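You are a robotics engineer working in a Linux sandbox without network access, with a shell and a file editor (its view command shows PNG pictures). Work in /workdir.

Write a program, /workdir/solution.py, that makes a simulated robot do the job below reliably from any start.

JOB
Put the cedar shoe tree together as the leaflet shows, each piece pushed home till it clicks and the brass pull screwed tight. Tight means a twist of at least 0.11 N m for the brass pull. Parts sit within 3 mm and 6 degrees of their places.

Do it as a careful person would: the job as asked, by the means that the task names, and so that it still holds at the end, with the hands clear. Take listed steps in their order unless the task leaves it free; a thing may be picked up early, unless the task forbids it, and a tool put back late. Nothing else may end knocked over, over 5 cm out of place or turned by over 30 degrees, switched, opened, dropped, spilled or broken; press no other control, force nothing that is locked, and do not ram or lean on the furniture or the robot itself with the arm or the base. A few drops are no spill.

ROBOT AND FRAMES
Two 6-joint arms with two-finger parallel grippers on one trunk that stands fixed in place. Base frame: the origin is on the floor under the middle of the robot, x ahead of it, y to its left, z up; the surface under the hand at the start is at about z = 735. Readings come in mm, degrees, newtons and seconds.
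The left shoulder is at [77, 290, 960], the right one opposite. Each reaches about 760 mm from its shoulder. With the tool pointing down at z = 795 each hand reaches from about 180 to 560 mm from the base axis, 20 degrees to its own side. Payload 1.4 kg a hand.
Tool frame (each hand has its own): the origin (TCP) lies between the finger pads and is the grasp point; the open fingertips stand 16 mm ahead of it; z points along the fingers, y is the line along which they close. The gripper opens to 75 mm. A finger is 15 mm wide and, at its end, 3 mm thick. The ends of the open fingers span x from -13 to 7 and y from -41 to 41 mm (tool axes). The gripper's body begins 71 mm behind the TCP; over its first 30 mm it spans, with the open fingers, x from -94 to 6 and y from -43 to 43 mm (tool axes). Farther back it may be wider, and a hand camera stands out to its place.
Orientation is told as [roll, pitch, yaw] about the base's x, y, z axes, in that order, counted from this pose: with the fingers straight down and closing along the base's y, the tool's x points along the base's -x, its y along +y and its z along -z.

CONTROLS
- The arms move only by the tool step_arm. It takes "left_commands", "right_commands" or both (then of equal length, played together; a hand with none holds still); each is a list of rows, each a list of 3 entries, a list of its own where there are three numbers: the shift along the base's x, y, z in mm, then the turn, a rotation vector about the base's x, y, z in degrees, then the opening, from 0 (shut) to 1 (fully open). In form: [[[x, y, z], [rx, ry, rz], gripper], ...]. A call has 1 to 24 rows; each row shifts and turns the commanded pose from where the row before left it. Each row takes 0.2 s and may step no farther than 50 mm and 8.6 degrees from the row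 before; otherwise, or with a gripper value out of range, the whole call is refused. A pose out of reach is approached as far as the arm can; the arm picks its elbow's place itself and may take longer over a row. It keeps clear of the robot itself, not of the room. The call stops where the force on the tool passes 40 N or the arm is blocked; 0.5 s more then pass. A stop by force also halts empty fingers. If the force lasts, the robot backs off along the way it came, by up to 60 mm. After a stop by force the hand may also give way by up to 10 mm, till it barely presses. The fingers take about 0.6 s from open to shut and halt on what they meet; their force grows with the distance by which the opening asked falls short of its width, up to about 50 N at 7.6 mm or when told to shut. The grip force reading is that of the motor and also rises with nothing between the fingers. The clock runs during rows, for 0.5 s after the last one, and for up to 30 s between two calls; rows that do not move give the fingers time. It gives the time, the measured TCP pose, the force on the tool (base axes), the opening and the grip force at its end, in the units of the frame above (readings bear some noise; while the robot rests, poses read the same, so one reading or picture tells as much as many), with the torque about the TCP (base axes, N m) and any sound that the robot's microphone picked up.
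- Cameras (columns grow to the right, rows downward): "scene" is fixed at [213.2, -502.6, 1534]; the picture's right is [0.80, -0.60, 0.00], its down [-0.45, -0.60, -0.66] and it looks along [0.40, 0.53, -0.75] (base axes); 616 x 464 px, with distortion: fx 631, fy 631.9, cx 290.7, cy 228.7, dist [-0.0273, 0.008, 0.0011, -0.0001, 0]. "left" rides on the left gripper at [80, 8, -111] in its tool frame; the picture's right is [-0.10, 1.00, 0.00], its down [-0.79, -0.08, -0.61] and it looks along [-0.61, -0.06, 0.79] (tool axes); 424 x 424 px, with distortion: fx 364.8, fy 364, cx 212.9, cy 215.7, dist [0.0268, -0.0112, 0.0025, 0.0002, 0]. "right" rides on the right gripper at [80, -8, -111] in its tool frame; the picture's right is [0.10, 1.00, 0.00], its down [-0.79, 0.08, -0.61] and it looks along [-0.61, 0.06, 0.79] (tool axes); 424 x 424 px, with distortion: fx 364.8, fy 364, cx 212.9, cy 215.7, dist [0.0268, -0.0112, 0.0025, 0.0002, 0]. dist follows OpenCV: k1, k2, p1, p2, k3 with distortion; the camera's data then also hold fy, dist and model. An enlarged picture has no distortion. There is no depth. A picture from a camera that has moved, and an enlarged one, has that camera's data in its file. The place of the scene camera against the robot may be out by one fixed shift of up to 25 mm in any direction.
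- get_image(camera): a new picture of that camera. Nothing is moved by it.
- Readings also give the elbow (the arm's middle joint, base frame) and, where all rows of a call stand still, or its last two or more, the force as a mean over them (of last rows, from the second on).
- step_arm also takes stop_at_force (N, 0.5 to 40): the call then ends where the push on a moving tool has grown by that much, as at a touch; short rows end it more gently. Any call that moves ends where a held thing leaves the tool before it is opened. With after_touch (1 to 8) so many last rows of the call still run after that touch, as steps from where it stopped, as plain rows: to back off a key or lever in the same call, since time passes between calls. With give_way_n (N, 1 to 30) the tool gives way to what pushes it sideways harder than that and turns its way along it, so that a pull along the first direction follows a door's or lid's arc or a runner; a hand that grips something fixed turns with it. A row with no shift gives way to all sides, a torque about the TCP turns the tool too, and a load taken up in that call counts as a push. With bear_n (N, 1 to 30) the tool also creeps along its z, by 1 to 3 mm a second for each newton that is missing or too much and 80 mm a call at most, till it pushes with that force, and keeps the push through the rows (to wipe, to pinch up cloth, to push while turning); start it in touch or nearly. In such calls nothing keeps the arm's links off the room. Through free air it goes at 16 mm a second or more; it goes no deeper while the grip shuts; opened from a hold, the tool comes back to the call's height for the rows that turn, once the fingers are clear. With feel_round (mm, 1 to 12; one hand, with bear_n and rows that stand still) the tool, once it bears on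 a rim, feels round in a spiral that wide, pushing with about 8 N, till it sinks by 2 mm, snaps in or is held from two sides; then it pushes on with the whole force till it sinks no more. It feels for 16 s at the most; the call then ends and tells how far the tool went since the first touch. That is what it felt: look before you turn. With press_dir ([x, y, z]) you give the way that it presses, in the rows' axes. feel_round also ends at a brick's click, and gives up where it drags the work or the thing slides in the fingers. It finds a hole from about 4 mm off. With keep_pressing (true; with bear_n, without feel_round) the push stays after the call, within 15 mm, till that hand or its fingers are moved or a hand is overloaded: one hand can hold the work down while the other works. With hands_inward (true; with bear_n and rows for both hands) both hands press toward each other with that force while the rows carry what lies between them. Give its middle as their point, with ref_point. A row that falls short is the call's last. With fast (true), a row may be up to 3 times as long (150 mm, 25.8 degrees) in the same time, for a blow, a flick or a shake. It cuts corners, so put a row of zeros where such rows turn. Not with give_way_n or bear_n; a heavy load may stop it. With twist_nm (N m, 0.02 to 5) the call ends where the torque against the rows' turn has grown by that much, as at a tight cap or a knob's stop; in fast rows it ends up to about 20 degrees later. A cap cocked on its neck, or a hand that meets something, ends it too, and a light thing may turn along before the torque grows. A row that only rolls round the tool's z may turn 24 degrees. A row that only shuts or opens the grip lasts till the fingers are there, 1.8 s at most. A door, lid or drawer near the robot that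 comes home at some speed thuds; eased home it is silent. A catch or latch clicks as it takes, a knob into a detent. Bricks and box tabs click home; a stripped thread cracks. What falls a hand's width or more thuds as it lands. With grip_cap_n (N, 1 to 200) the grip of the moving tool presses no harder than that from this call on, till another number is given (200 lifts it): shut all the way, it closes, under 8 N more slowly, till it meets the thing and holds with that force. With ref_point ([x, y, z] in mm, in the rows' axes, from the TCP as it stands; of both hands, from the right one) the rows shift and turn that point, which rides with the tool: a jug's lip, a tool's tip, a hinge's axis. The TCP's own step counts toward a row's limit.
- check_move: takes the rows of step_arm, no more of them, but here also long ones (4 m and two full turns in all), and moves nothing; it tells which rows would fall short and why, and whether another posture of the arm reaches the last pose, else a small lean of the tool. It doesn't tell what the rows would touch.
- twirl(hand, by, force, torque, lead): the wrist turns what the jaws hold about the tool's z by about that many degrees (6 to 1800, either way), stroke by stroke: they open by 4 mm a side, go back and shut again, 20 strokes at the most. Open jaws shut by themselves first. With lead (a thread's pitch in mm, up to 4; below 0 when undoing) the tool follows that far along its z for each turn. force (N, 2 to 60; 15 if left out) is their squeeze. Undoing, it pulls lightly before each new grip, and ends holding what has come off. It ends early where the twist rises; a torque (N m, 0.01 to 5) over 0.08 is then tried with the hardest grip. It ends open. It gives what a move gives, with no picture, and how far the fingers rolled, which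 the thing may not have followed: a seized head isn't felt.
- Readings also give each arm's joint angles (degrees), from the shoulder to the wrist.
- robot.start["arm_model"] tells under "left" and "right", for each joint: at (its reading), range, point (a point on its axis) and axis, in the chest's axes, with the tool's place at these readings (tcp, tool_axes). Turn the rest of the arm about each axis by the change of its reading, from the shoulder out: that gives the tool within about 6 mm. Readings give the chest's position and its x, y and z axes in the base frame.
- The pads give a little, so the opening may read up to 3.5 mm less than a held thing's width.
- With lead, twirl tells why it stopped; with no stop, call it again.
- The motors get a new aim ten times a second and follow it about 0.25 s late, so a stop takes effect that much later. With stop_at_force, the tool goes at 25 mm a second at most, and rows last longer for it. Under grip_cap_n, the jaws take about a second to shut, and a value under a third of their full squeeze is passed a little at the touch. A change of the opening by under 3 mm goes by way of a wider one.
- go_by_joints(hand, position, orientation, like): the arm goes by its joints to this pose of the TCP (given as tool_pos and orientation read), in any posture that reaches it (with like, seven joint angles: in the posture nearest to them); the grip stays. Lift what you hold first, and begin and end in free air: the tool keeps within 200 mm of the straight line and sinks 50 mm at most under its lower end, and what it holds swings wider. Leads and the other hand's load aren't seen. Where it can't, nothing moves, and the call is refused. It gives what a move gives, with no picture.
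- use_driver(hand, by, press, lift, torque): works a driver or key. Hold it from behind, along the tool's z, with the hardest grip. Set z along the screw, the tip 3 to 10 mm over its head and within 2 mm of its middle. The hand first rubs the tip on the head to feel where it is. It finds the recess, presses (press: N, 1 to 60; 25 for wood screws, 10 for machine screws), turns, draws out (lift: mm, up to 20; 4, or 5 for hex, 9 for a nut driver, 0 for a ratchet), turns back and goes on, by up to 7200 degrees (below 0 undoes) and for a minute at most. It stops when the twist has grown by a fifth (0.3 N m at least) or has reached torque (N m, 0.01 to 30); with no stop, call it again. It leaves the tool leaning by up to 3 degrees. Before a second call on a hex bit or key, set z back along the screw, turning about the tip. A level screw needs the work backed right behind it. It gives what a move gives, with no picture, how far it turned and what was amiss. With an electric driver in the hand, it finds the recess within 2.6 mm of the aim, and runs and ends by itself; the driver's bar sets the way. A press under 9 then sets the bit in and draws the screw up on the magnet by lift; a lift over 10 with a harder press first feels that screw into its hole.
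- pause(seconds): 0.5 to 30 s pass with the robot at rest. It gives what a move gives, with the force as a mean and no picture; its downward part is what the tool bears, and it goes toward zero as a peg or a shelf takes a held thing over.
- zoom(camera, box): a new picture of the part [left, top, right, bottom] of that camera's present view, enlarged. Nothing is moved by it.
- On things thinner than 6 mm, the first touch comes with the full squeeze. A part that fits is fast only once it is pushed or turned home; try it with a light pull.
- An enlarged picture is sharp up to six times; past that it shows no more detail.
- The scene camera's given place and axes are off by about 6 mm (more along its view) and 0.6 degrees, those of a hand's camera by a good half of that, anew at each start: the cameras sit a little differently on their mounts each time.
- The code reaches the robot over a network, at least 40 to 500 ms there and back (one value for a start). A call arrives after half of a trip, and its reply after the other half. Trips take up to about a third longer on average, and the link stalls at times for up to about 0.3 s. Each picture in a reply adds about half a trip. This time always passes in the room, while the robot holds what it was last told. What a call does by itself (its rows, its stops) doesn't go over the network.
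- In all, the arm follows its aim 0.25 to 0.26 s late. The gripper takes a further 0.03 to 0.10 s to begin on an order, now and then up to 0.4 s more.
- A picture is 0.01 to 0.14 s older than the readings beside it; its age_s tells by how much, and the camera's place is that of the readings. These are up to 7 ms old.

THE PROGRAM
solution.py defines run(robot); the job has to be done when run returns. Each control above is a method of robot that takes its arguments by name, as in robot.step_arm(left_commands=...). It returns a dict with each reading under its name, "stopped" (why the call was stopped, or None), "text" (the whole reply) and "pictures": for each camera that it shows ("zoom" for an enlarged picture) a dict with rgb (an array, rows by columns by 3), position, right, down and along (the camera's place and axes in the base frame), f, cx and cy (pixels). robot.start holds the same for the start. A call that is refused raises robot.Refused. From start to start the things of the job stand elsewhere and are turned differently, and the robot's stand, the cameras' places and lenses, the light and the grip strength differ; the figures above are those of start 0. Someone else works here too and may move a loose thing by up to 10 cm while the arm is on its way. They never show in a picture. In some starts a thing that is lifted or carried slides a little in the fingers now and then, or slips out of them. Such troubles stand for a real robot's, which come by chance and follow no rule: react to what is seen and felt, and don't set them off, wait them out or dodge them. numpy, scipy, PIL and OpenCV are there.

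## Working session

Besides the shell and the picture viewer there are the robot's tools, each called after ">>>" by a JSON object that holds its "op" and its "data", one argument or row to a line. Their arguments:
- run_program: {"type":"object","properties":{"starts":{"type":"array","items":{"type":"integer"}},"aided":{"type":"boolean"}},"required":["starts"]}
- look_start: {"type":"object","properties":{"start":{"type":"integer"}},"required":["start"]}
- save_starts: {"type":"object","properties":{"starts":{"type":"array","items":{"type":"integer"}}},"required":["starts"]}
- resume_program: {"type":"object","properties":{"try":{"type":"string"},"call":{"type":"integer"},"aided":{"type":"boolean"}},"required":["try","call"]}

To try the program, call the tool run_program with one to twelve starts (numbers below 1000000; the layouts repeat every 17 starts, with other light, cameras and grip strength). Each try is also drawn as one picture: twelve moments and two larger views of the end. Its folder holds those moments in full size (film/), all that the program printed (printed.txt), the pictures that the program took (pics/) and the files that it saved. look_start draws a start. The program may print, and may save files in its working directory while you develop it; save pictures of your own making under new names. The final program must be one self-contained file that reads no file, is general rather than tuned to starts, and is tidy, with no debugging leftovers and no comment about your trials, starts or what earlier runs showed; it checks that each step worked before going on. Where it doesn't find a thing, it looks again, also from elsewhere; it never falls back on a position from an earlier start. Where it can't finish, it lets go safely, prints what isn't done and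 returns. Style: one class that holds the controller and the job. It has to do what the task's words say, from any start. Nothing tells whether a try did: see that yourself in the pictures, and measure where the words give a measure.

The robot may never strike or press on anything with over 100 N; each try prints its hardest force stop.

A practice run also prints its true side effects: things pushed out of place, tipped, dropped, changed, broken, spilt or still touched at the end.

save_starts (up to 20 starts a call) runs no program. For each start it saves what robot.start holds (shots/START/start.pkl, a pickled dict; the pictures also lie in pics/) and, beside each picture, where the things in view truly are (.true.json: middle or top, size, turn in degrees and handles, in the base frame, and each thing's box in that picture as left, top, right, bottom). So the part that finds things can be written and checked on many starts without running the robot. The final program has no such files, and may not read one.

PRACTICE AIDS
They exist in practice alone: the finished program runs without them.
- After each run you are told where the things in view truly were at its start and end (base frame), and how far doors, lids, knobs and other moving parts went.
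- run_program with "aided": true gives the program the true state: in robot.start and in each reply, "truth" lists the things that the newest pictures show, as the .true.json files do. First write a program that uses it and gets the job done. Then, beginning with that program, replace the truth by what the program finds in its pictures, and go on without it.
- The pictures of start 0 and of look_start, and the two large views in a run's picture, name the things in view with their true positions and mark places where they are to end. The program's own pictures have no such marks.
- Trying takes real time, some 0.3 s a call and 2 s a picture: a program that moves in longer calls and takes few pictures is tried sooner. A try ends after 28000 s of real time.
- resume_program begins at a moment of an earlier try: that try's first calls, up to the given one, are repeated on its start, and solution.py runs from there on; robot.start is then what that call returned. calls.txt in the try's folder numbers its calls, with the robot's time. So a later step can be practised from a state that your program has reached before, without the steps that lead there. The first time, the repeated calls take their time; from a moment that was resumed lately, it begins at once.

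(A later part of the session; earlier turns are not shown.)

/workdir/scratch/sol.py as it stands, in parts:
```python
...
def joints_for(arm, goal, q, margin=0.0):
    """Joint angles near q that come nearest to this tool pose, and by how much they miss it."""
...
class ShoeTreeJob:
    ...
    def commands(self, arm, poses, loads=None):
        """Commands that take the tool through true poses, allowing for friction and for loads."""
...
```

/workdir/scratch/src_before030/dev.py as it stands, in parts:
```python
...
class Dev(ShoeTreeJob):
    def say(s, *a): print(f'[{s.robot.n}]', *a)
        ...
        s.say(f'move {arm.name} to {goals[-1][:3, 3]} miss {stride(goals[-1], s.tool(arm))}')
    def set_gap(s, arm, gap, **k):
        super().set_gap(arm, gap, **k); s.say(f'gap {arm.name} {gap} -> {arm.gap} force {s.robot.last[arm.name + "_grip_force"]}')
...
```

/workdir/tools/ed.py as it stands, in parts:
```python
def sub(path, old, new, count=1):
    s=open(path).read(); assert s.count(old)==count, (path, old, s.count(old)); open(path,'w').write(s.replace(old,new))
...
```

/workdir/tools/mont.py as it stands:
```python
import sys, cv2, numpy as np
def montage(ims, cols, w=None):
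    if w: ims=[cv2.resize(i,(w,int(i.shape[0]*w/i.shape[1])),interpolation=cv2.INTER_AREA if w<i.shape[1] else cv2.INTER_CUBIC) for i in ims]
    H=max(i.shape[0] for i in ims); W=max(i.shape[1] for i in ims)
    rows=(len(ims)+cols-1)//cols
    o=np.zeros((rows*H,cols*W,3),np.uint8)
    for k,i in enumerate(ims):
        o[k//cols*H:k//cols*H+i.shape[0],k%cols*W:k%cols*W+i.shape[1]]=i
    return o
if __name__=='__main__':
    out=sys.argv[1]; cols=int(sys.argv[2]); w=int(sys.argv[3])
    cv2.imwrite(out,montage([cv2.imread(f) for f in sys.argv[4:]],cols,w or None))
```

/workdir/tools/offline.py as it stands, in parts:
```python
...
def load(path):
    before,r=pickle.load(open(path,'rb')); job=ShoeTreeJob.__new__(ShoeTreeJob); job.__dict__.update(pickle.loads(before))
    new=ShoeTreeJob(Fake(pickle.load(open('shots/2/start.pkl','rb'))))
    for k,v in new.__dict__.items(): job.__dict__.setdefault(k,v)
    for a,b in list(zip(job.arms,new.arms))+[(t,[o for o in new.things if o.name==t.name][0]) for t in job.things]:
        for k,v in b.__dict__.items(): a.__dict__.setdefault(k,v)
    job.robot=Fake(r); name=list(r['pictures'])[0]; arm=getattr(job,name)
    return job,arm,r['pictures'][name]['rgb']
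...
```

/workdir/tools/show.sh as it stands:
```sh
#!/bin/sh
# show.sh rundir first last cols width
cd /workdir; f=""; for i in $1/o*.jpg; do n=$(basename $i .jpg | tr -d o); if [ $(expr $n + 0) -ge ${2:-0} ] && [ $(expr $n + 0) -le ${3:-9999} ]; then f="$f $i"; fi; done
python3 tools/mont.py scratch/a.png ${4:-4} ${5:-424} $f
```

```bash
cd /workdir; python - <<'E'
import pickle,numpy as np
L=pickle.load(open('runs/026_start18/log.pkl','rb'))
for i in range(100,124):
    n,k,r=L[i-1]
    tr=[(t['centre'],t.get('yaw')) for t in r.get('truth') or [] if 'tube' in t['name'] and 'rest' not in t['name']]
    print(i,n,r.get('t'),r.get('left_tool_pos'),r.get('left_finger_gap'),tr)
L=pickle.load(open('runs/026_start25/log.pkl','rb'))
for i in range(14,24):
    n,k,r=L[i-1]
    print(i,n,r.get('t'),[t for t in r.get('truth') or [] if 'toe' in t['name']])
E
tools/show.sh runs/029_start35 226 238 3 500
```

```text
100 step_arm 157.7 [307.6, 281.4, 825.4] 7.7 [([345.0, -9.0, 753.0], 175.0), ([304.0, 269.0, 817.0], 177.0)]
101 step_arm 159.4 [307.6, 281.5, 825.4] 7.7 [([345.0, -9.0, 753.0], 175.0), ([304.0, 269.0, 817.0], 177.0)]
102 step_arm 161.1 [307.6, 281.5, 825.4] 7.7 [([345.0, -9.0, 753.0], 175.0), ([304.0, 269.0, 817.0], 177.0)]
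103 step_arm 163.2 [307.6, 281.5, 825.4] 7.7 [([345.0, -9.0, 753.0], 175.0), ([304.0, 269.0, 817.0], 177.0)]
104 step_arm 165.7 [306.8, 266.2, 764.1] 0.3 [([345.0, -9.0, 753.0], 175.0), ([301.0, 259.0, 739.0], -3.0)]
105 step_arm 166.9 [306.9, 266.2, 764.0] 0.3 [([345.0, -9.0, 753.0], 175.0), ([301.0, 259.0, 739.0], -3.0)]
106 step_arm 169.1 [306.9, 266.2, 764.0] 0.3 [([345.0, -9.0, 753.0], 175.0), ([301.0, 259.0, 739.0], -3.0)]
107 step_arm 170.4 [306.9, 266.2, 764.0] 0.3 [([345.0, -9.0, 753.0], 175.0), ([301.0, 259.0, 739.0], -3.0)]
108 step_arm 172.3 [306.9, 266.1, 764.1] 0.3 [([345.0, -9.0, 753.0], 175.0), ([301.0, 259.0, 739.0], -3.0)]
109 step_arm 177.3 [306.9, 266.1, 764.1] 0.3 [([345.0, -9.0, 753.0], 175.0), ([301.0, 259.0, 739.0], -3.0)]
110 get_image None None None [([345.0, -9.0, 753.0], 175.0), ([301.0, 259.0, 739.0], -3.0)]
111 step_arm 182.3 [386.1, -20.3, 851.8] 0.3 [([345.0, -9.0, 753.0], 175.0), ([301.0, 259.0, 739.0], -3.0)]
112 step_arm 183.5 [388.6, -19.0, 850.7] 0.3 [([345.0, -9.0, 753.0], 175.0), ([301.0, 259.0, 739.0], -3.0)]
113 get_image None None None [([345.0, -9.0, 753.0], 175.0), ([301.0, 259.0, 739.0], -3.0)]
114 get_image None None None [([345.0, -9.0, 753.0], 175.0), ([301.0, 259.0, 739.0], -3.0)]
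115 step_arm 190.3 [311.3, 294.3, 941.7] 0.3 [([345.0, -9.0, 753.0], 175.0), ([301.0, 259.0, 739.0], -3.0)]
116 step_arm 193.6 [311.2, 294.3, 941.7] 0.3 [([345.0, -9.0, 753.0], 175.0), ([301.0, 259.0, 739.0], -3.0)]
117 get_image None None None [([345.0, -9.0, 753.0], 175.0), ([301.0, 259.0, 739.0], -3.0)]
118 step_arm 196.7 [311.1, 294.4, 941.6] 0.3 [([345.0, -9.0, 753.0], 175.0), ([301.0, 259.0, 739.0], -3.0)]
119 get_image None None None [([345.0, -9.0, 753.0], 175.0), ([301.0, 259.0, 739.0], -3.0)]
120 step_arm 199.7 [322.8, 144.7, 990.9] 74.5 [([345.0, -9.0, 753.0], 175.0), ([301.0, 259.0, 739.0], -3.0)]
121 get_image None None None [([345.0, -9.0, 753.0], 175.0), ([301.0, 259.0, 739.0], -3.0)]
122 step_arm 202.8 [311.7, 295.5, 942.6] 74.5 [([345.0, -9.0, 753.0], 175.0), ([301.0, 259.0, 739.0], -3.0)]
123 step_arm 205.4 [311.6, 295.5, 942.6] 74.5 [([345.0, -9.0, 753.0], 175.0), ([301.0, 259.0, 739.0], -3.0)]
14 step_arm 27.6 [{'name': 'cedar toe block', 'centre': [599.0, -249.0, 761.0], 'size': [52.0, 53.0, 118.0], 'yaw': -168.0, 'tilt': 90, 'foot_top_z': [735.0, 787.0]}]
15 step_arm 29.0 [{'name': 'cedar toe block', 'centre': [600.0, -249.0, 761.0], 'size': [52.0, 53.0, 118.0], 'yaw': 180.0, 'tilt': 90, 'foot_top_z': [735.0, 788.0]}]
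16 get_image None [{'name': 'cedar toe block', 'centre': [600.0, -249.0, 761.0], 'size': [52.0, 53.0, 118.0], 'yaw': 180.0, 'tilt': 90, 'foot_top_z': [735.0, 788.0]}]
17 step_arm 31.9 [{'name': 'cedar toe block', 'centre': [596.0, -250.0, 761.0], 'size': [52.0, 53.0, 118.0], 'yaw': -172.0, 'tilt': 90, 'foot_top_z': [735.0, 787.0]}]
18 get_image None [{'name': 'cedar toe block', 'centre': [596.0, -250.0, 761.0], 'size': [52.0, 53.0, 118.0], 'yaw': -172.0, 'tilt': 90, 'foot_top_z': [735.0, 787.0]}]
19 get_image None [{'name': 'cedar toe block', 'centre': [596.0, -250.0, 761.0], 'size': [52.0, 53.0, 118.0], 'yaw': -172.0, 'tilt': 90, 'foot_top_z': [735.0, 787.0]}]
20 step_arm 38.9 [{'name': 'cedar toe block', 'centre': [596.0, -250.0, 761.0], 'size': [52.0, 53.0, 118.0], 'yaw': -172.0, 'tilt': 90, 'foot_top_z': [735.0, 787.0]}]
21 step_arm 40.1 [{'name': 'cedar toe block', 'centre': [596.0, -250.0, 761.0], 'size': [52.0, 53.0, 118.0], 'yaw': -172.0, 'tilt': 90, 'foot_top_z': [735.0, 787.0]}]
22 step_arm 42.4 [{'name': 'cedar toe block', 'centre': [596.0, -250.0, 761.0], 'size': [52.0, 53.0, 118.0], 'yaw': -172.0, 'tilt': 90, 'foot_top_z': [735.0, 787.0]}]
23 get_image None [{'name': 'cedar toe block', 'centre': [596.0, -250.0, 761.0], 'size': [52.0, 53.0, 118.0], 'yaw': -172.0, 'tilt': 90, 'foot_top_z': [735.0, 787.0]}]
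```

View /workdir/scratch/a.png

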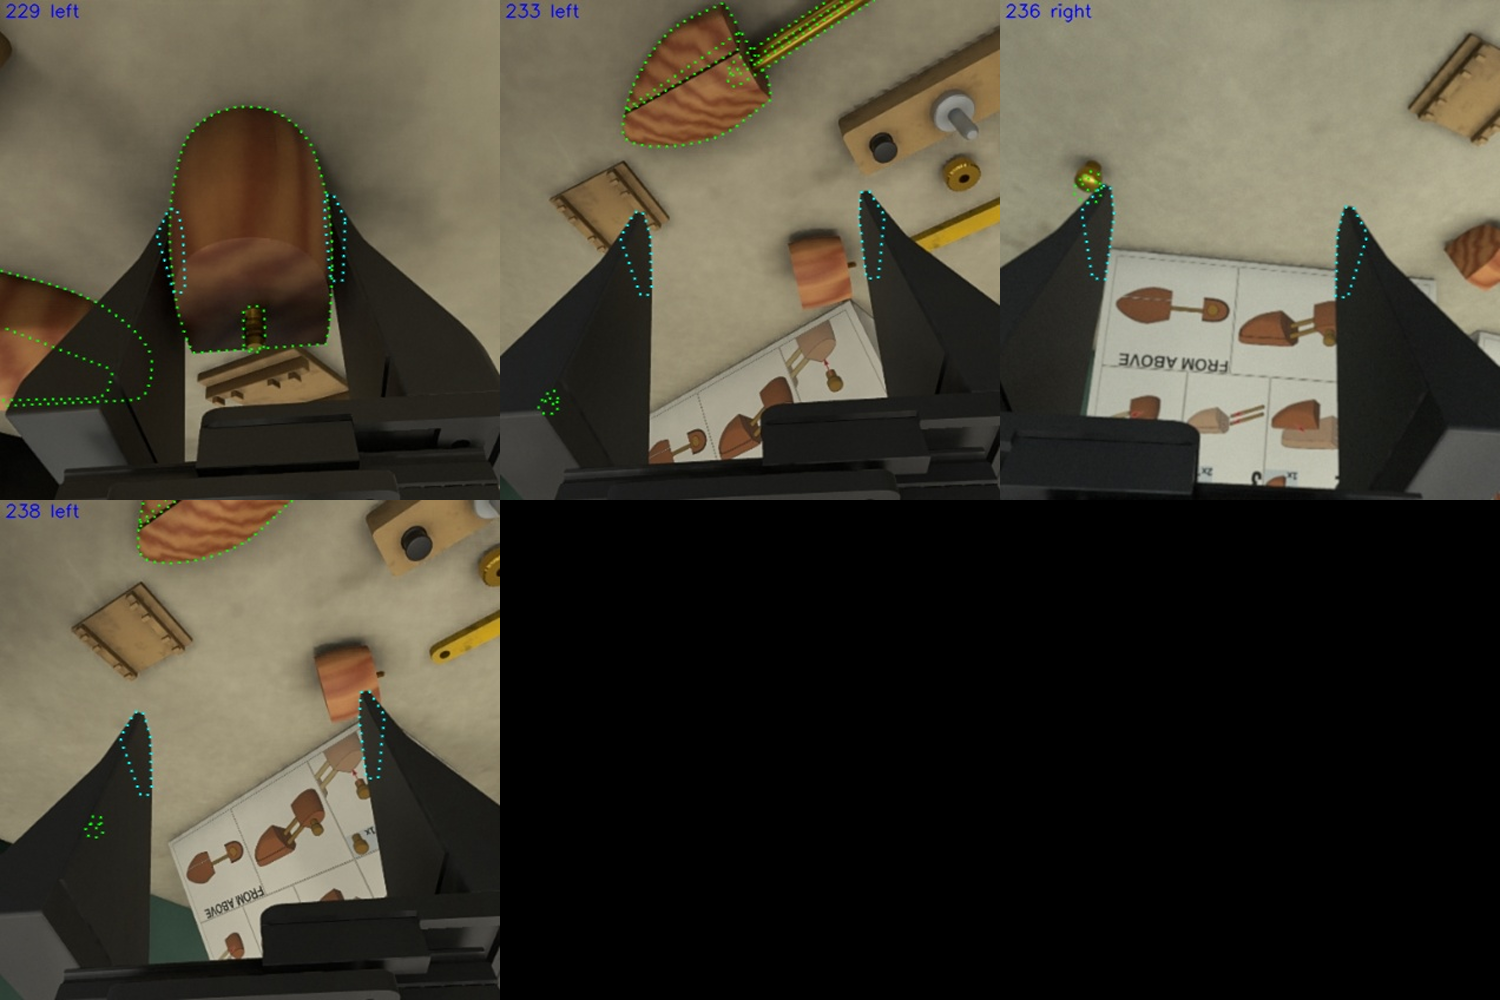

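```bash
cd /workdir; python - <<'E'
import sys; sys.path.insert(0,'tools')
from ed import *
sub('src/dev.py','''    def set_gap(s, arm, gap, **k):''','''    def commands(s, arm, poses, loads=None):
        q, worst = arm.q + arm.offsets, 0
        for p in poses:
            q, m = joints_for(arm, p, q); worst = max(worst, m)
        if worst > 2: s.say('IKMISS', round(worst, 1), q)
        return super().commands(arm, poses, loads)
    def set_gap(s, arm, gap, **k):''')
E
tools/build.sh src/dev.py src/xf.py; python -c "import solution"; cp -r src scratch/src_030
```

```text
(no output)
```

>>> {"op": "run_program", "data": {
  "starts": [39,41,45,51,52,53,54,55,57,59,60,61],
  "aided": true
}}

```text
start 39: the program ran to its end; ended at 732 s after 399 calls; force stops 0; side effects: none; picture: runs/030_start39/film.png
truly, at the start (base frame, mm): cedar toe block middle [549.0, -149.0, 761.0], turned -168.0 degrees; cedar side wing middle [474.0, -129.0, 759.0], turned -44.0 degrees; brass tube middle [373.0, -9.0, 753.0], turned -147.0 degrees; brass tube middle [407.0, 13.0, 753.0], turned -147.0 degrees; cedar heel block middle [516.0, 119.0, 760.0], turned 22.0 degrees; pivot pin middle [430.0, 228.0, 759.0], turned 180.0 degrees; tube rest middle [391.0, 3.0, 744.0], turned -57.0 degrees; last pin middle [430.0, 280.0, 773.0], turned 180.0 degrees; pin block middle [430.0, 280.0, 749.0], turned -90.0 degrees; pivot pin middle [430.0, 332.0, 759.0], turned 180.0 degrees; knurled nut middle [505.0, 275.0, 744.0], turned 180.0 degrees; height ring middle [505.0, 335.0, 741.0], turned 180.0 degrees; tie bar middle [567.0, 275.0, 740.0], turned -88.0 degrees
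truly, at the end (base frame, mm): cedar toe block middle [323.0, 121.0, 761.0], turned -10.0 degrees; cedar side wing middle [283.0, 131.0, 759.0], turned 34.0 degrees; brass tube middle [320.0, 216.0, 771.0], turned -3.0 degrees; brass tube middle [320.0, 216.0, 749.0], turned 175.0 degrees; cedar heel block middle [322.0, 281.0, 760.0], turned 177.0 degrees; brass pull middle [322.0, 273.0, 800.0], turned -74.0 degrees; pivot pin middle [430.0, 332.0, 759.0], turned 180.0 degrees; last pin middle [430.0, 280.0, 773.0], turned 180.0 degrees; pin block middle [430.0, 280.0, 749.0], turned -90.0 degrees; height ring middle [505.0, 335.0, 741.0], turned 180.0 degrees; knurled nut middle [505.0, 275.0, 744.0], turned 180.0 degrees; tie bar middle [567.0, 275.0, 740.0], turned -88.0 degrees
The shoe tree is put together.
[399] CHECKPOINT end t 732.3

start 41: the program ran to its end; ended at 711 s after 373 calls; force stops 0; side effects: none; picture: runs/030_start41/film.png
truly, at the start (base frame, mm): cedar toe block middle [599.0, -149.0, 761.0], turned -168.0 degrees; cedar side wing middle [504.0, -201.0, 759.0], turned -12.0 degrees; brass tube middle [398.0, -2.0, 753.0], turned 174.0 degrees; brass tube middle [437.0, -6.0, 753.0], turned 174.0 degrees; cedar heel block middle [488.0, 148.0, 760.0], turned -15.0 degrees; brass pull middle [532.0, -291.0, 749.0], turned -12.0 degrees; tube rest middle [418.0, -4.0, 744.0], turned -96.0 degrees; pivot pin middle [480.0, 228.0, 759.0], turned 180.0 degrees; last pin middle [480.0, 280.0, 773.0], turned 180.0 degrees; pin block middle [480.0, 280.0, 749.0], turned -90.0 degrees
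truly, at the end (base frame, mm): cedar toe block middle [334.0, -139.0, 761.0], turned -9.0 degrees; cedar side wing middle [293.0, -129.0, 759.0], turned 0.0 degrees; brass tube middle [331.0, -44.0, 749.0], turned -5.0 degrees; brass tube middle [331.0, -44.0, 771.0], turned -5.0 degrees; cedar heel block middle [333.0, 21.0, 760.0], turned 176.0 degrees; brass pull middle [333.0, 14.0, 800.0], turned 62.0 degrees; last pin middle [480.0, 280.0, 773.0], turned 180.0 degrees; pin block middle [480.0, 280.0, 749.0], turned -90.0 degrees; knurled nut middle [555.0, 275.0, 744.0], turned 180.0 degrees; tie bar middle [617.0, 275.0, 740.0], turned -88.0 degrees; tube rest middle [415.0, -4.0, 744.0], turned -98.0 degrees
The shoe tree is put together.
[373] CHECKPOINT end t 711.0

start 45: the program ran to its end; ended at 733 s after 372 calls; force stops 0; side effects: none; picture: runs/030_start45/film.png
truly, at the start (base frame, mm): cedar toe block middle [599.0, -199.0, 761.0], turned -168.0 degrees; cedar side wing middle [493.0, -188.0, 759.0], turned -57.0 degrees; brass tube middle [473.0, -13.0, 753.0], turned 177.0 degrees; brass tube middle [513.0, -15.0, 753.0], turned 177.0 degrees; cedar heel block middle [494.0, 106.0, 760.0], turned 33.0 degrees; brass pull middle [595.0, -86.0, 749.0], turned 34.0 degrees; pivot pin middle [480.0, 178.0, 759.0], turned 180.0 degrees; tube rest middle [493.0, -14.0, 744.0], turned -93.0 degrees; pin block middle [480.0, 230.0, 749.0], turned -90.0 degrees; pivot pin middle [480.0, 282.0, 759.0], turned 180.0 degrees
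truly, at the end (base frame, mm): cedar toe block middle [333.0, -127.0, 761.0], turned 18.0 degrees; cedar side wing middle [292.0, -118.0, 759.0], turned -60.0 degrees; brass tube middle [326.0, -32.0, 749.0], turned 178.0 degrees; brass tube middle [326.0, -32.0, 771.0], turned -2.0 degrees; cedar heel block middle [325.0, 33.0, 760.0], turned 33.0 degrees; brass pull middle [326.0, 26.0, 800.0], turned 110.0 degrees; last pin middle [480.0, 230.0, 773.0], turned 180.0 degrees; pin block middle [480.0, 230.0, 749.0], turned -90.0 degrees; pivot pin middle [480.0, 178.0, 759.0], turned 180.0 degrees; tie bar middle [617.0, 225.0, 740.0], turned -88.0 degrees
The shoe tree is put together.
[372] CHECKPOINT end t 732.5

start 51: the program ran to its end; ended at 771 s after 374 calls; force stops 0; side effects: none; picture: runs/030_start51/film.png
truly, at the start (base frame, mm): cedar toe block middle [549.0, -99.0, 761.0], turned -168.0 degrees; cedar side wing middle [471.0, -115.0, 759.0], turned -71.0 degrees; brass tube middle [393.0, 44.0, 753.0], turned 148.0 degrees; brass tube middle [427.0, 23.0, 753.0], turned 148.0 degrees; cedar heel block middle [561.0, 118.0, 760.0], turned -3.0 degrees; brass pull middle [377.0, -89.0, 749.0], turned -12.0 degrees; tube rest middle [410.0, 33.0, 744.0], turned -122.0 degrees; pivot pin middle [430.0, 278.0, 759.0], turned 180.0 degrees; last pin middle [430.0, 330.0, 773.0], turned 180.0 degrees; pin block middle [430.0, 330.0, 749.0], turned -90.0 degrees; knurled nut middle [505.0, 325.0, 744.0], turned 180.0 degrees; tie bar middle [567.0, 325.0, 740.0], turned -88.0 degrees; height ring middle [505.0, 385.0, 741.0], turned 180.0 degrees
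truly, at the end (base frame, mm): cedar toe block middle [311.0, -138.0, 761.0], turned -8.0 degrees; cedar side wing middle [270.0, -130.0, 759.0], turned -18.0 degrees; brass tube middle [305.0, -43.0, 771.0], turned 177.0 degrees; brass tube middle [305.0, -43.0, 749.0], turned 177.0 degrees; cedar heel block middle [305.0, 22.0, 760.0], turned 178.0 degrees; brass pull middle [305.0, 14.0, 800.0], turned 66.0 degrees; pivot pin middle [430.0, 382.0, 759.0], turned 180.0 degrees; last pin middle [430.0, 330.0, 773.0], turned 180.0 degrees; pin block middle [430.0, 330.0, 749.0], turned -90.0 degrees; height ring middle [505.0, 385.0, 741.0], turned 180.0 degrees; knurled nut middle [505.0, 325.0, 744.0], turned 180.0 degrees; tie bar middle [567.0, 325.0, 740.0], turned -88.0 degrees; clamp arm middle [498.0, 696.0, 748.0], turned -93.0 degrees; tube rest middle [411.0, 32.0, 744.0], turned -122.0 degrees
The shoe tree is put together.
[374] CHECKPOINT end t 770.7

start 52: the program ran to its end; ended at 790 s after 442 calls; force stops 0; side effects: none; picture: runs/030_start52/film.png
truly, at the start (base frame, mm): cedar toe block middle [549.0, -149.0, 761.0], turned -168.0 degrees; cedar side wing middle [458.0, -49.0, 759.0], turned -23.0 degrees; brass tube middle [347.0, -9.0, 753.0], turned 175.0 degrees; brass tube middle [387.0, -12.0, 753.0], turned 175.0 degrees; cedar heel block middle [467.0, 130.0, 760.0], turned -11.0 degrees; brass pull middle [566.0, -312.0, 749.0], turned -77.0 degrees; tube rest middle [367.0, -11.0, 744.0], turned -95.0 degrees; pivot pin middle [430.0, 228.0, 759.0], turned 180.0 degrees; last pin middle [430.0, 280.0, 773.0], turned 180.0 degrees; pin block middle [430.0, 280.0, 749.0], turned -90.0 degrees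; knurled nut middle [505.0, 275.0, 744.0], turned 180.0 degrees; height ring middle [505.0, 335.0, 741.0], turned 180.0 degrees; shoe tree leaflet middle [743.0, -60.0, 868.0], turned -79.0 degrees; tie bar middle [567.0, 275.0, 740.0], turned -88.0 degrees
truly, at the end (base frame, mm): cedar toe block middle [328.0, 117.0, 761.0], turned -21.0 degrees; cedar side wing middle [287.0, 124.0, 759.0], turned 45.0 degrees; brass tube middle [319.0, 211.0, 771.0], turned 179.0 degrees; brass tube middle [319.0, 211.0, 749.0], turned 179.0 degrees; cedar heel block middle [316.0, 276.0, 760.0], turned -174.0 degrees; brass pull middle [414.0, -153.0, 749.0], turned -40.0 degrees; tube rest middle [366.0, -10.0, 744.0], turned -95.0 degrees; pivot pin middle [430.0, 332.0, 759.0], turned 180.0 degrees; last pin middle [430.0, 280.0, 773.0], turned 180.0 degrees; pin block middle [430.0, 280.0, 749.0], turned -90.0 degrees; pivot pin middle [430.0, 228.0, 759.0], turned 180.0 degrees; height ring middle [505.0, 335.0, 741.0], turned 180.0 degrees; knurled nut middle [505.0, 275.0, 744.0], turned 180.0 degrees; tie bar middle [567.0, 275.0, 740.0], turned -88.0 degrees; clamp arm middle [498.0, 646.0, 748.0], turned -93.0 degrees; shoe tree leaflet middle [743.0, -60.0, 868.0], turned -79.0 degrees
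Trouble with the side wing: the toe block has slipped out of the fingers.
Trouble with the brass pull: the brass pull has slipped out of the fingers.
Trouble with the brass pull: the brass pull is out of reach.
Trouble with the brass pull: the brass pull is not to be found.
Trouble with the brass pull: the brass pull could not be gripped.
Trouble with the brass pull: the brass pull could not be gripped.
Trouble with the brass pull: the brass pull could not be gripped.
RuntimeError: the brass pull could not be gripped
    if (s.robot.last['t'] > globals().get('LIMIT', 900) or s.mishaps > 6) and among(s.pull, s.things): raise V
ValueError: dev limit
[442] CHECKPOINT end t 789.5

start 53: the program ran to its end; ended at 752 s after 364 calls; force stops 0; side effects: none; picture: runs/030_start53/film.png
truly, at the start (base frame, mm): cedar toe block middle [549.0, -249.0, 761.0], turned -168.0 degrees; cedar side wing middle [442.0, -255.0, 759.0], turned -78.0 degrees; brass tube middle [459.0, -73.0, 753.0], turned -170.0 degrees; brass tube middle [498.0, -65.0, 753.0], turned -170.0 degrees; cedar heel block middle [518.0, 44.0, 760.0], turned 18.0 degrees; brass pull middle [443.0, -459.0, 749.0], turned -68.0 degrees; pivot pin middle [430.0, 128.0, 759.0], turned 180.0 degrees; last pin middle [430.0, 180.0, 773.0], turned 180.0 degrees; pin block middle [430.0, 180.0, 749.0], turned -90.0 degrees; pivot pin middle [430.0, 232.0, 759.0], turned 180.0 degrees; knurled nut middle [505.0, 175.0, 744.0], turned 180.0 degrees; tube rest middle [479.0, -69.0, 744.0], turned -80.0 degrees; height ring middle [505.0, 235.0, 741.0], turned 180.0 degrees; tie bar middle [567.0, 175.0, 740.0], turned -88.0 degrees; shoe tree leaflet middle [690.0, -186.0, 868.0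], turned -91.0 degrees
truly, at the end (base frame, mm): cedar toe block middle [352.0, -136.0, 761.0], turned -169.0 degrees; cedar side wing middle [312.0, -127.0, 759.0], turned -176.0 degrees; brass tube middle [347.0, -41.0, 771.0], turned 177.0 degrees; brass tube middle [347.0, -41.0, 749.0], turned -3.0 degrees; cedar heel block middle [347.0, 24.0, 760.0], turned -7.0 degrees; brass pull middle [347.0, 16.0, 800.0], turned 9.0 degrees; pivot pin middle [430.0, 232.0, 759.0], turned 180.0 degrees; last pin middle [430.0, 180.0, 773.0], turned 180.0 degrees; pin block middle [430.0, 180.0, 749.0], turned -90.0 degrees; clamp arm middle [498.0, 546.0, 748.0], turned -93.0 degrees; height ring middle [505.0, 235.0, 741.0], turned 180.0 degrees; pivot pin middle [430.0, 128.0, 759.0], turned 180.0 degrees; knurled nut middle [505.0, 175.0, 744.0], turned 180.0 degrees; clamp arm middle [498.0, 643.0, 748.0], turned -87.0 degrees; tie bar middle [567.0, 175.0, 740.0], turned -88.0 degrees; tube rest middle [479.0, -69.0, 744.0], turned -81.0 degrees
The shoe tree is put together.
[364] CHECKPOINT end t 751.5

start 54: the program ran to its end; ended at 684 s after 359 calls; force stops 0; side effects: none; picture: runs/030_start54/film.png
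truly, at the start (base frame, mm): cedar toe block middle [549.0, -49.0, 761.0], turned -168.0 degrees; cedar side wing middle [513.0, -188.0, 759.0], turned -40.0 degrees; brass tube middle [379.0, 108.0, 753.0], turned -154.0 degrees; brass tube middle [415.0, 125.0, 753.0], turned -154.0 degrees; cedar heel block middle [521.0, 112.0, 760.0], turned 4.0 degrees; brass pull middle [392.0, -120.0, 749.0], turned 135.0 degrees; tube rest middle [398.0, 117.0, 744.0], turned -64.0 degrees; pivot pin middle [430.0, 328.0, 759.0], turned 180.0 degrees; last pin middle [430.0, 380.0, 773.0], turned 180.0 degrees; pin block middle [430.0, 380.0, 749.0], turned -90.0 degrees; knurled nut middle [505.0, 375.0, 744.0], turned 180.0 degrees; tie bar middle [567.0, 375.0, 740.0], turned -88.0 degrees; height ring middle [505.0, 435.0, 741.0], turned 180.0 degrees; shoe tree leaflet middle [711.0, -20.0, 868.0], turned -89.0 degrees
truly, at the end (base frame, mm): cedar toe block middle [313.0, -155.0, 761.0], turned 5.0 degrees; cedar side wing middle [272.0, -146.0, 759.0], turned 60.0 degrees; brass tube middle [308.0, -60.0, 771.0], turned 176.0 degrees; brass tube middle [308.0, -60.0, 749.0], turned 176.0 degrees; cedar heel block middle [308.0, 5.0, 760.0], turned 160.0 degrees; brass pull middle [308.0, -3.0, 800.0], turned -178.0 degrees; last pin middle [430.0, 380.0, 773.0], turned 180.0 degrees; pivot pin middle [430.0, 432.0, 759.0], turned 180.0 degrees; pivot pin middle [430.0, 328.0, 759.0], turned 180.0 degrees; pin block middle [430.0, 380.0, 749.0], turned -90.0 degrees; knurled nut middle [505.0, 375.0, 744.0], turned 180.0 degrees; height ring middle [505.0, 435.0, 741.0], turned 180.0 degrees; tie bar middle [567.0, 375.0, 740.0], turned -88.0 degrees;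 tube rest middle [395.0, 115.0, 744.0], turned -65.0 degrees
The shoe tree is put together.
[359] CHECKPOINT end t 684.1

start 55: the program ran to its end; ended at 681 s after 360 calls; force stops 0; side effects: none; picture: runs/030_start55/film.png
truly, at the start (base frame, mm): cedar toe block middle [549.0, -99.0, 761.0], turned -168.0 degrees; cedar side wing middle [452.0, -161.0, 759.0], turned -59.0 degrees; brass tube middle [525.0, 75.0, 753.0], turned 173.0 degrees; brass tube middle [565.0, 70.0, 753.0], turned 173.0 degrees; cedar heel block middle [444.0, 153.0, 760.0], turned -12.0 degrees; brass pull middle [631.0, -109.0, 749.0], turned 40.0 degrees; pivot pin middle [430.0, 278.0, 759.0], turned 180.0 degrees; last pin middle [430.0, 330.0, 773.0], turned 180.0 degrees; pin block middle [430.0, 330.0, 749.0], turned -90.0 degrees; tube rest middle [545.0, 72.0, 744.0], turned -97.0 degrees; knurled nut middle [505.0, 325.0, 744.0], turned 180.0 degrees; tie bar middle [567.0, 325.0, 740.0], turned -88.0 degrees
truly, at the end (base frame, mm): cedar toe block middle [351.0, -139.0, 761.0], turned -1.0 degrees; cedar side wing middle [310.0, -130.0, 759.0], turned -51.0 degrees; brass tube middle [345.0, -44.0, 749.0], turned 177.0 degrees; brass tube middle [345.0, -44.0, 771.0], turned -2.0 degrees; cedar heel block middle [344.0, 21.0, 760.0], turned 176.0 degrees; brass pull middle [345.0, 14.0, 800.0], turned 116.0 degrees; tie bar middle [567.0, 325.0, 740.0], turned -88.0 degrees
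The shoe tree is put together.
[360] CHECKPOINT end t 680.8

start 57: the program ran to its end; ended at 771 s after 440 calls; force stops 0; side effects: none; picture: runs/030_start57/film.png
truly, at the start (base frame, mm): cedar toe block middle [499.0, -49.0, 761.0], turned -168.0 degrees; cedar side wing middle [484.0, -184.0, 759.0], turned -12.0 degrees; brass tube middle [361.0, 142.0, 753.0], turned 142.0 degrees; brass tube middle [392.0, 117.0, 753.0], turned 142.0 degrees; cedar heel block middle [517.0, 211.0, 760.0], turned 32.0 degrees; brass pull middle [580.0, 14.0, 749.0], turned 82.0 degrees; tube rest middle [377.0, 129.0, 744.0], turned -128.0 degrees; pivot pin middle [380.0, 328.0, 759.0], turned 180.0 degrees; last pin middle [380.0, 380.0, 773.0], turned 180.0 degrees; pin block middle [380.0, 380.0, 749.0], turned -90.0 degrees; knurled nut middle [455.0, 375.0, 744.0], turned 180.0 degrees; pivot pin middle [380.0, 432.0, 759.0], turned 180.0 degrees; tie bar middle [517.0, 375.0, 740.0], turned -88.0 degrees
truly, at the end (base frame, mm): cedar toe block middle [302.0, -163.0, 761.0], turned -10.0 degrees; cedar side wing middle [262.0, -153.0, 759.0], turned -31.0 degrees; brass tube middle [299.0, -68.0, 749.0], turned 176.0 degrees; brass tube middle [299.0, -68.0, 771.0], turned -4.0 degrees; cedar heel block middle [300.0, -3.0, 760.0], turned 178.0 degrees; brass pull middle [300.0, -11.0, 800.0], turned 158.0 degrees; last pin middle [380.0, 380.0, 773.0], turned 180.0 degrees; pivot pin middle [380.0, 328.0, 759.0], turned 180.0 degrees; pivot pin middle [380.0, 432.0, 759.0], turned 180.0 degrees; pin block middle [380.0, 380.0, 749.0], turned -90.0 degrees; knurled nut middle [455.0, 375.0, 744.0], turned 180.0 degrees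; height ring middle [455.0, 435.0, 741.0], turned 180.0 degrees; tie bar middle [517.0, 375.0, 740.0], turned -88.0 degrees; tube rest middle [379.0, 128.0, 744.0], turned -128.0 degrees; clamp arm middle [448.0, 746.0, 748.0], turned -93.0 degrees
Trouble with the side wing: the toe block is not where it should be.
The shoe tree is put together.
[440] CHECKPOINT end t 770.7

start 59: the program ran to its end; ended at 798 s after 442 calls; force stops 0; side effects: none; picture: runs/030_start59/film.png
truly, at the start (base frame, mm): cedar toe block middle [599.0, -249.0, 761.0], turned -168.0 degrees; cedar side wing middle [512.0, -284.0, 759.0], turned -27.0 degrees; brass tube middle [478.0, -103.0, 753.0], turned 163.0 degrees; brass tube middle [517.0, -115.0, 753.0], turned 163.0 degrees; cedar heel block middle [538.0, 35.0, 760.0], turned -14.0 degrees; brass pull middle [515.0, -396.0, 749.0], turned 22.0 degrees; pivot pin middle [480.0, 128.0, 759.0], turned 180.0 degrees; pin block middle [480.0, 180.0, 749.0], turned -90.0 degrees; pivot pin middle [480.0, 232.0, 759.0], turned 180.0 degrees; tube rest middle [498.0, -109.0, 744.0], turned -107.0 degrees; tie bar middle [617.0, 175.0, 740.0], turned -88.0 degrees
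truly, at the end (base frame, mm): cedar toe block middle [341.0, -136.0, 761.0], turned -9.0 degrees; cedar side wing middle [301.0, -124.0, 759.0], turned 44.0 degrees; brass tube middle [340.0, -40.0, 749.0], turned 174.0 degrees; brass tube middle [340.0, -40.0, 771.0], turned -6.0 degrees; cedar heel block middle [344.0, 25.0, 760.0], turned 175.0 degrees; brass pull middle [343.0, 17.0, 800.0], turned 95.0 degrees; last pin middle [480.0, 180.0, 773.0], turned 180.0 degrees; pin block middle [480.0, 180.0, 749.0], turned -90.0 degrees; height ring middle [555.0, 235.0, 741.0], turned 180.0 degrees; pivot pin middle [480.0, 128.0, 759.0], turned 180.0 degrees; tube rest middle [492.0, -109.0, 744.0], turned -107.0 degrees; knurled nut middle [555.0, 175.0, 744.0], turned 180.0 degrees
Trouble with the first tube: the first tube has slipped out of the fingers.
The shoe tree is put together.
[442] CHECKPOINT end t 798.1

start 60: the program ran to its end; ended at 668 s after 374 calls; force stops 0; side effects: none; picture: runs/030_start60/film.png
truly, at the start (base frame, mm): cedar toe block middle [499.0, -99.0, 761.0], turned -168.0 degrees; cedar side wing middle [434.0, -178.0, 759.0], turned -53.0 degrees; brass tube middle [399.0, 62.0, 753.0], turned 172.0 degrees; brass tube middle [438.0, 56.0, 753.0], turned 172.0 degrees; cedar heel block middle [443.0, 183.0, 760.0], turned 26.0 degrees; brass pull middle [334.0, -120.0, 749.0], turned 51.0 degrees; pivot pin middle [380.0, 278.0, 759.0], turned -180.0 degrees; tube rest middle [419.0, 59.0, 744.0], turned -98.0 degrees; last pin middle [380.0, 330.0, 773.0], turned 180.0 degrees; pin block middle [380.0, 330.0, 749.0], turned -90.0 degrees; knurled nut middle [455.0, 325.0, 744.0], turned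 -180.0 degrees; tie bar middle [517.0, 325.0, 740.0], turned -88.0 degrees
truly, at the end (base frame, mm): cedar toe block middle [328.0, -4.0, 761.0], turned -1.0 degrees; cedar side wing middle [287.0, 5.0, 759.0], turned 58.0 degrees; brass tube middle [322.0, 91.0, 749.0], turned 177.0 degrees; brass tube middle [322.0, 91.0, 771.0], turned -3.0 degrees; cedar heel block middle [322.0, 156.0, 760.0], turned 173.0 degrees; brass pull middle [322.0, 149.0, 800.0], turned 128.0 degrees; last pin middle [380.0, 330.0, 773.0], turned 180.0 degrees; pin block middle [380.0, 330.0, 749.0], turned -90.0 degrees; pivot pin middle [380.0, 278.0, 759.0], turned -180.0 degrees; height ring middle [455.0, 385.0, 741.0], turned -180.0 degrees; knurled nut middle [455.0, 325.0, 744.0], turned -180.0 degrees; tie bar middle [517.0, 325.0, 740.0], turned -88.0 degrees; tube rest middle [417.0, 59.0, 744.0], turned -98.0 degrees
The shoe tree is put together.
[374] CHECKPOINT end t 668.4

start 61: the program ran to its end; ended at 661 s after 354 calls; force stops 0; side effects: none; picture: runs/030_start61/film.png
truly, at the start (base frame, mm): cedar toe block middle [549.0, -149.0, 761.0], turned -168.0 degrees; cedar side wing middle [430.0, -150.0, 759.0], turned -50.0 degrees; brass tube middle [321.0, -60.0, 753.0], turned -173.0 degrees; brass tube middle [361.0, -55.0, 753.0], turned -173.0 degrees; cedar heel block middle [493.0, 116.0, 760.0], turned -10.0 degrees; brass pull middle [561.0, -300.0, 749.0], turned -40.0 degrees; tube rest middle [341.0, -57.0, 744.0], turned -83.0 degrees; pivot pin middle [430.0, 228.0, 759.0], turned 180.0 degrees; last pin middle [430.0, 280.0, 773.0], turned 180.0 degrees; pin block middle [430.0, 280.0, 749.0], turned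 -90.0 degrees; knurled nut middle [505.0, 275.0, 744.0], turned 180.0 degrees; height ring middle [505.0, 335.0, 741.0], turned 180.0 degrees; tie bar middle [567.0, 275.0, 740.0], turned -88.0 degrees
truly, at the end (base frame, mm): cedar toe block middle [354.0, 107.0, 761.0], turned -166.0 degrees; cedar side wing middle [313.0, 110.0, 759.0], turned -156.0 degrees; brass tube middle [336.0, 200.0, 771.0], turned -176.0 degrees; brass tube middle [336.0, 200.0, 749.0], turned -176.0 degrees; cedar heel block middle [327.0, 265.0, 760.0], turned 0.0 degrees; brass pull middle [329.0, 257.0, 800.0], turned 41.0 degrees; pivot pin middle [430.0, 332.0, 759.0], turned 180.0 degrees; last pin middle [430.0, 280.0, 773.0], turned 180.0 degrees; pin block middle [430.0, 280.0, 749.0], turned -90.0 degrees; pivot pin middle [430.0, 228.0, 759.0], turned 180.0 degrees; height ring middle [505.0, 335.0, 741.0], turned 180.0 degrees; knurled nut middle [505.0, 275.0, 744.0], turned 180.0 degrees; tie bar middle [567.0, 275.0, 740.0], turned -88.0 degrees; clamp arm middle [498.0, 646.0, 748.0], turned -93.0 degrees; tube rest middle [337.0, -57.0, 744.0], turned -84.0 degrees
The shoe tree is put together.
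[354] CHECKPOINT end t 660.5
```

```bash
cd /workdir; grep -h IKMISS runs/030_*/log.txt | sort -k3 -n -r | head; grep -n "Trouble\|PICK\|PUT" runs/030_start52/log.txt | tail -22
```

```text
[250] IKMISS 3.1 [ -1.    8.2 126.6  44.8  90.4  49. ]
317:[218] PICK right brass pull
329:[229] PUT brass pull [472.  20. 735.] -10
339:[238] PICK left brass pull
353:Trouble with the brass pull: the brass pull has slipped out of the fingers.
393:[282] PICK right brass pull
404:Trouble with the brass pull: the brass pull is out of reach.
409:[291] PICK right brass pull
420:[300] PUT brass pull [ 400.  -140.   742.4] 140
432:[309] PICK right brass pull
461:Trouble with the brass pull: the brass pull is not to be found.
495:[368] PICK right brass pull
507:[378] PUT brass pull [ 408.  -140.   742.4] -140
517:[387] PICK right brass pull
529:[397] PUT brass pull [ 408.  -140.   742.4] -140
540:[406] PICK right brass pull
553:Trouble with the brass pull: the brass pull could not be gripped.
556:[419] PICK right brass pull
569:Trouble with the brass pull: the brass pull could not be gripped.
572:[432] PICK right brass pull
583:Trouble with the brass pull: the brass pull could not be gripped.
602:    s.say('PICK', arm.name, thing.name); return super().pick(arm, thing, grip)
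605:    raise Trouble(f"the {thing.name} could not be gripped")
```

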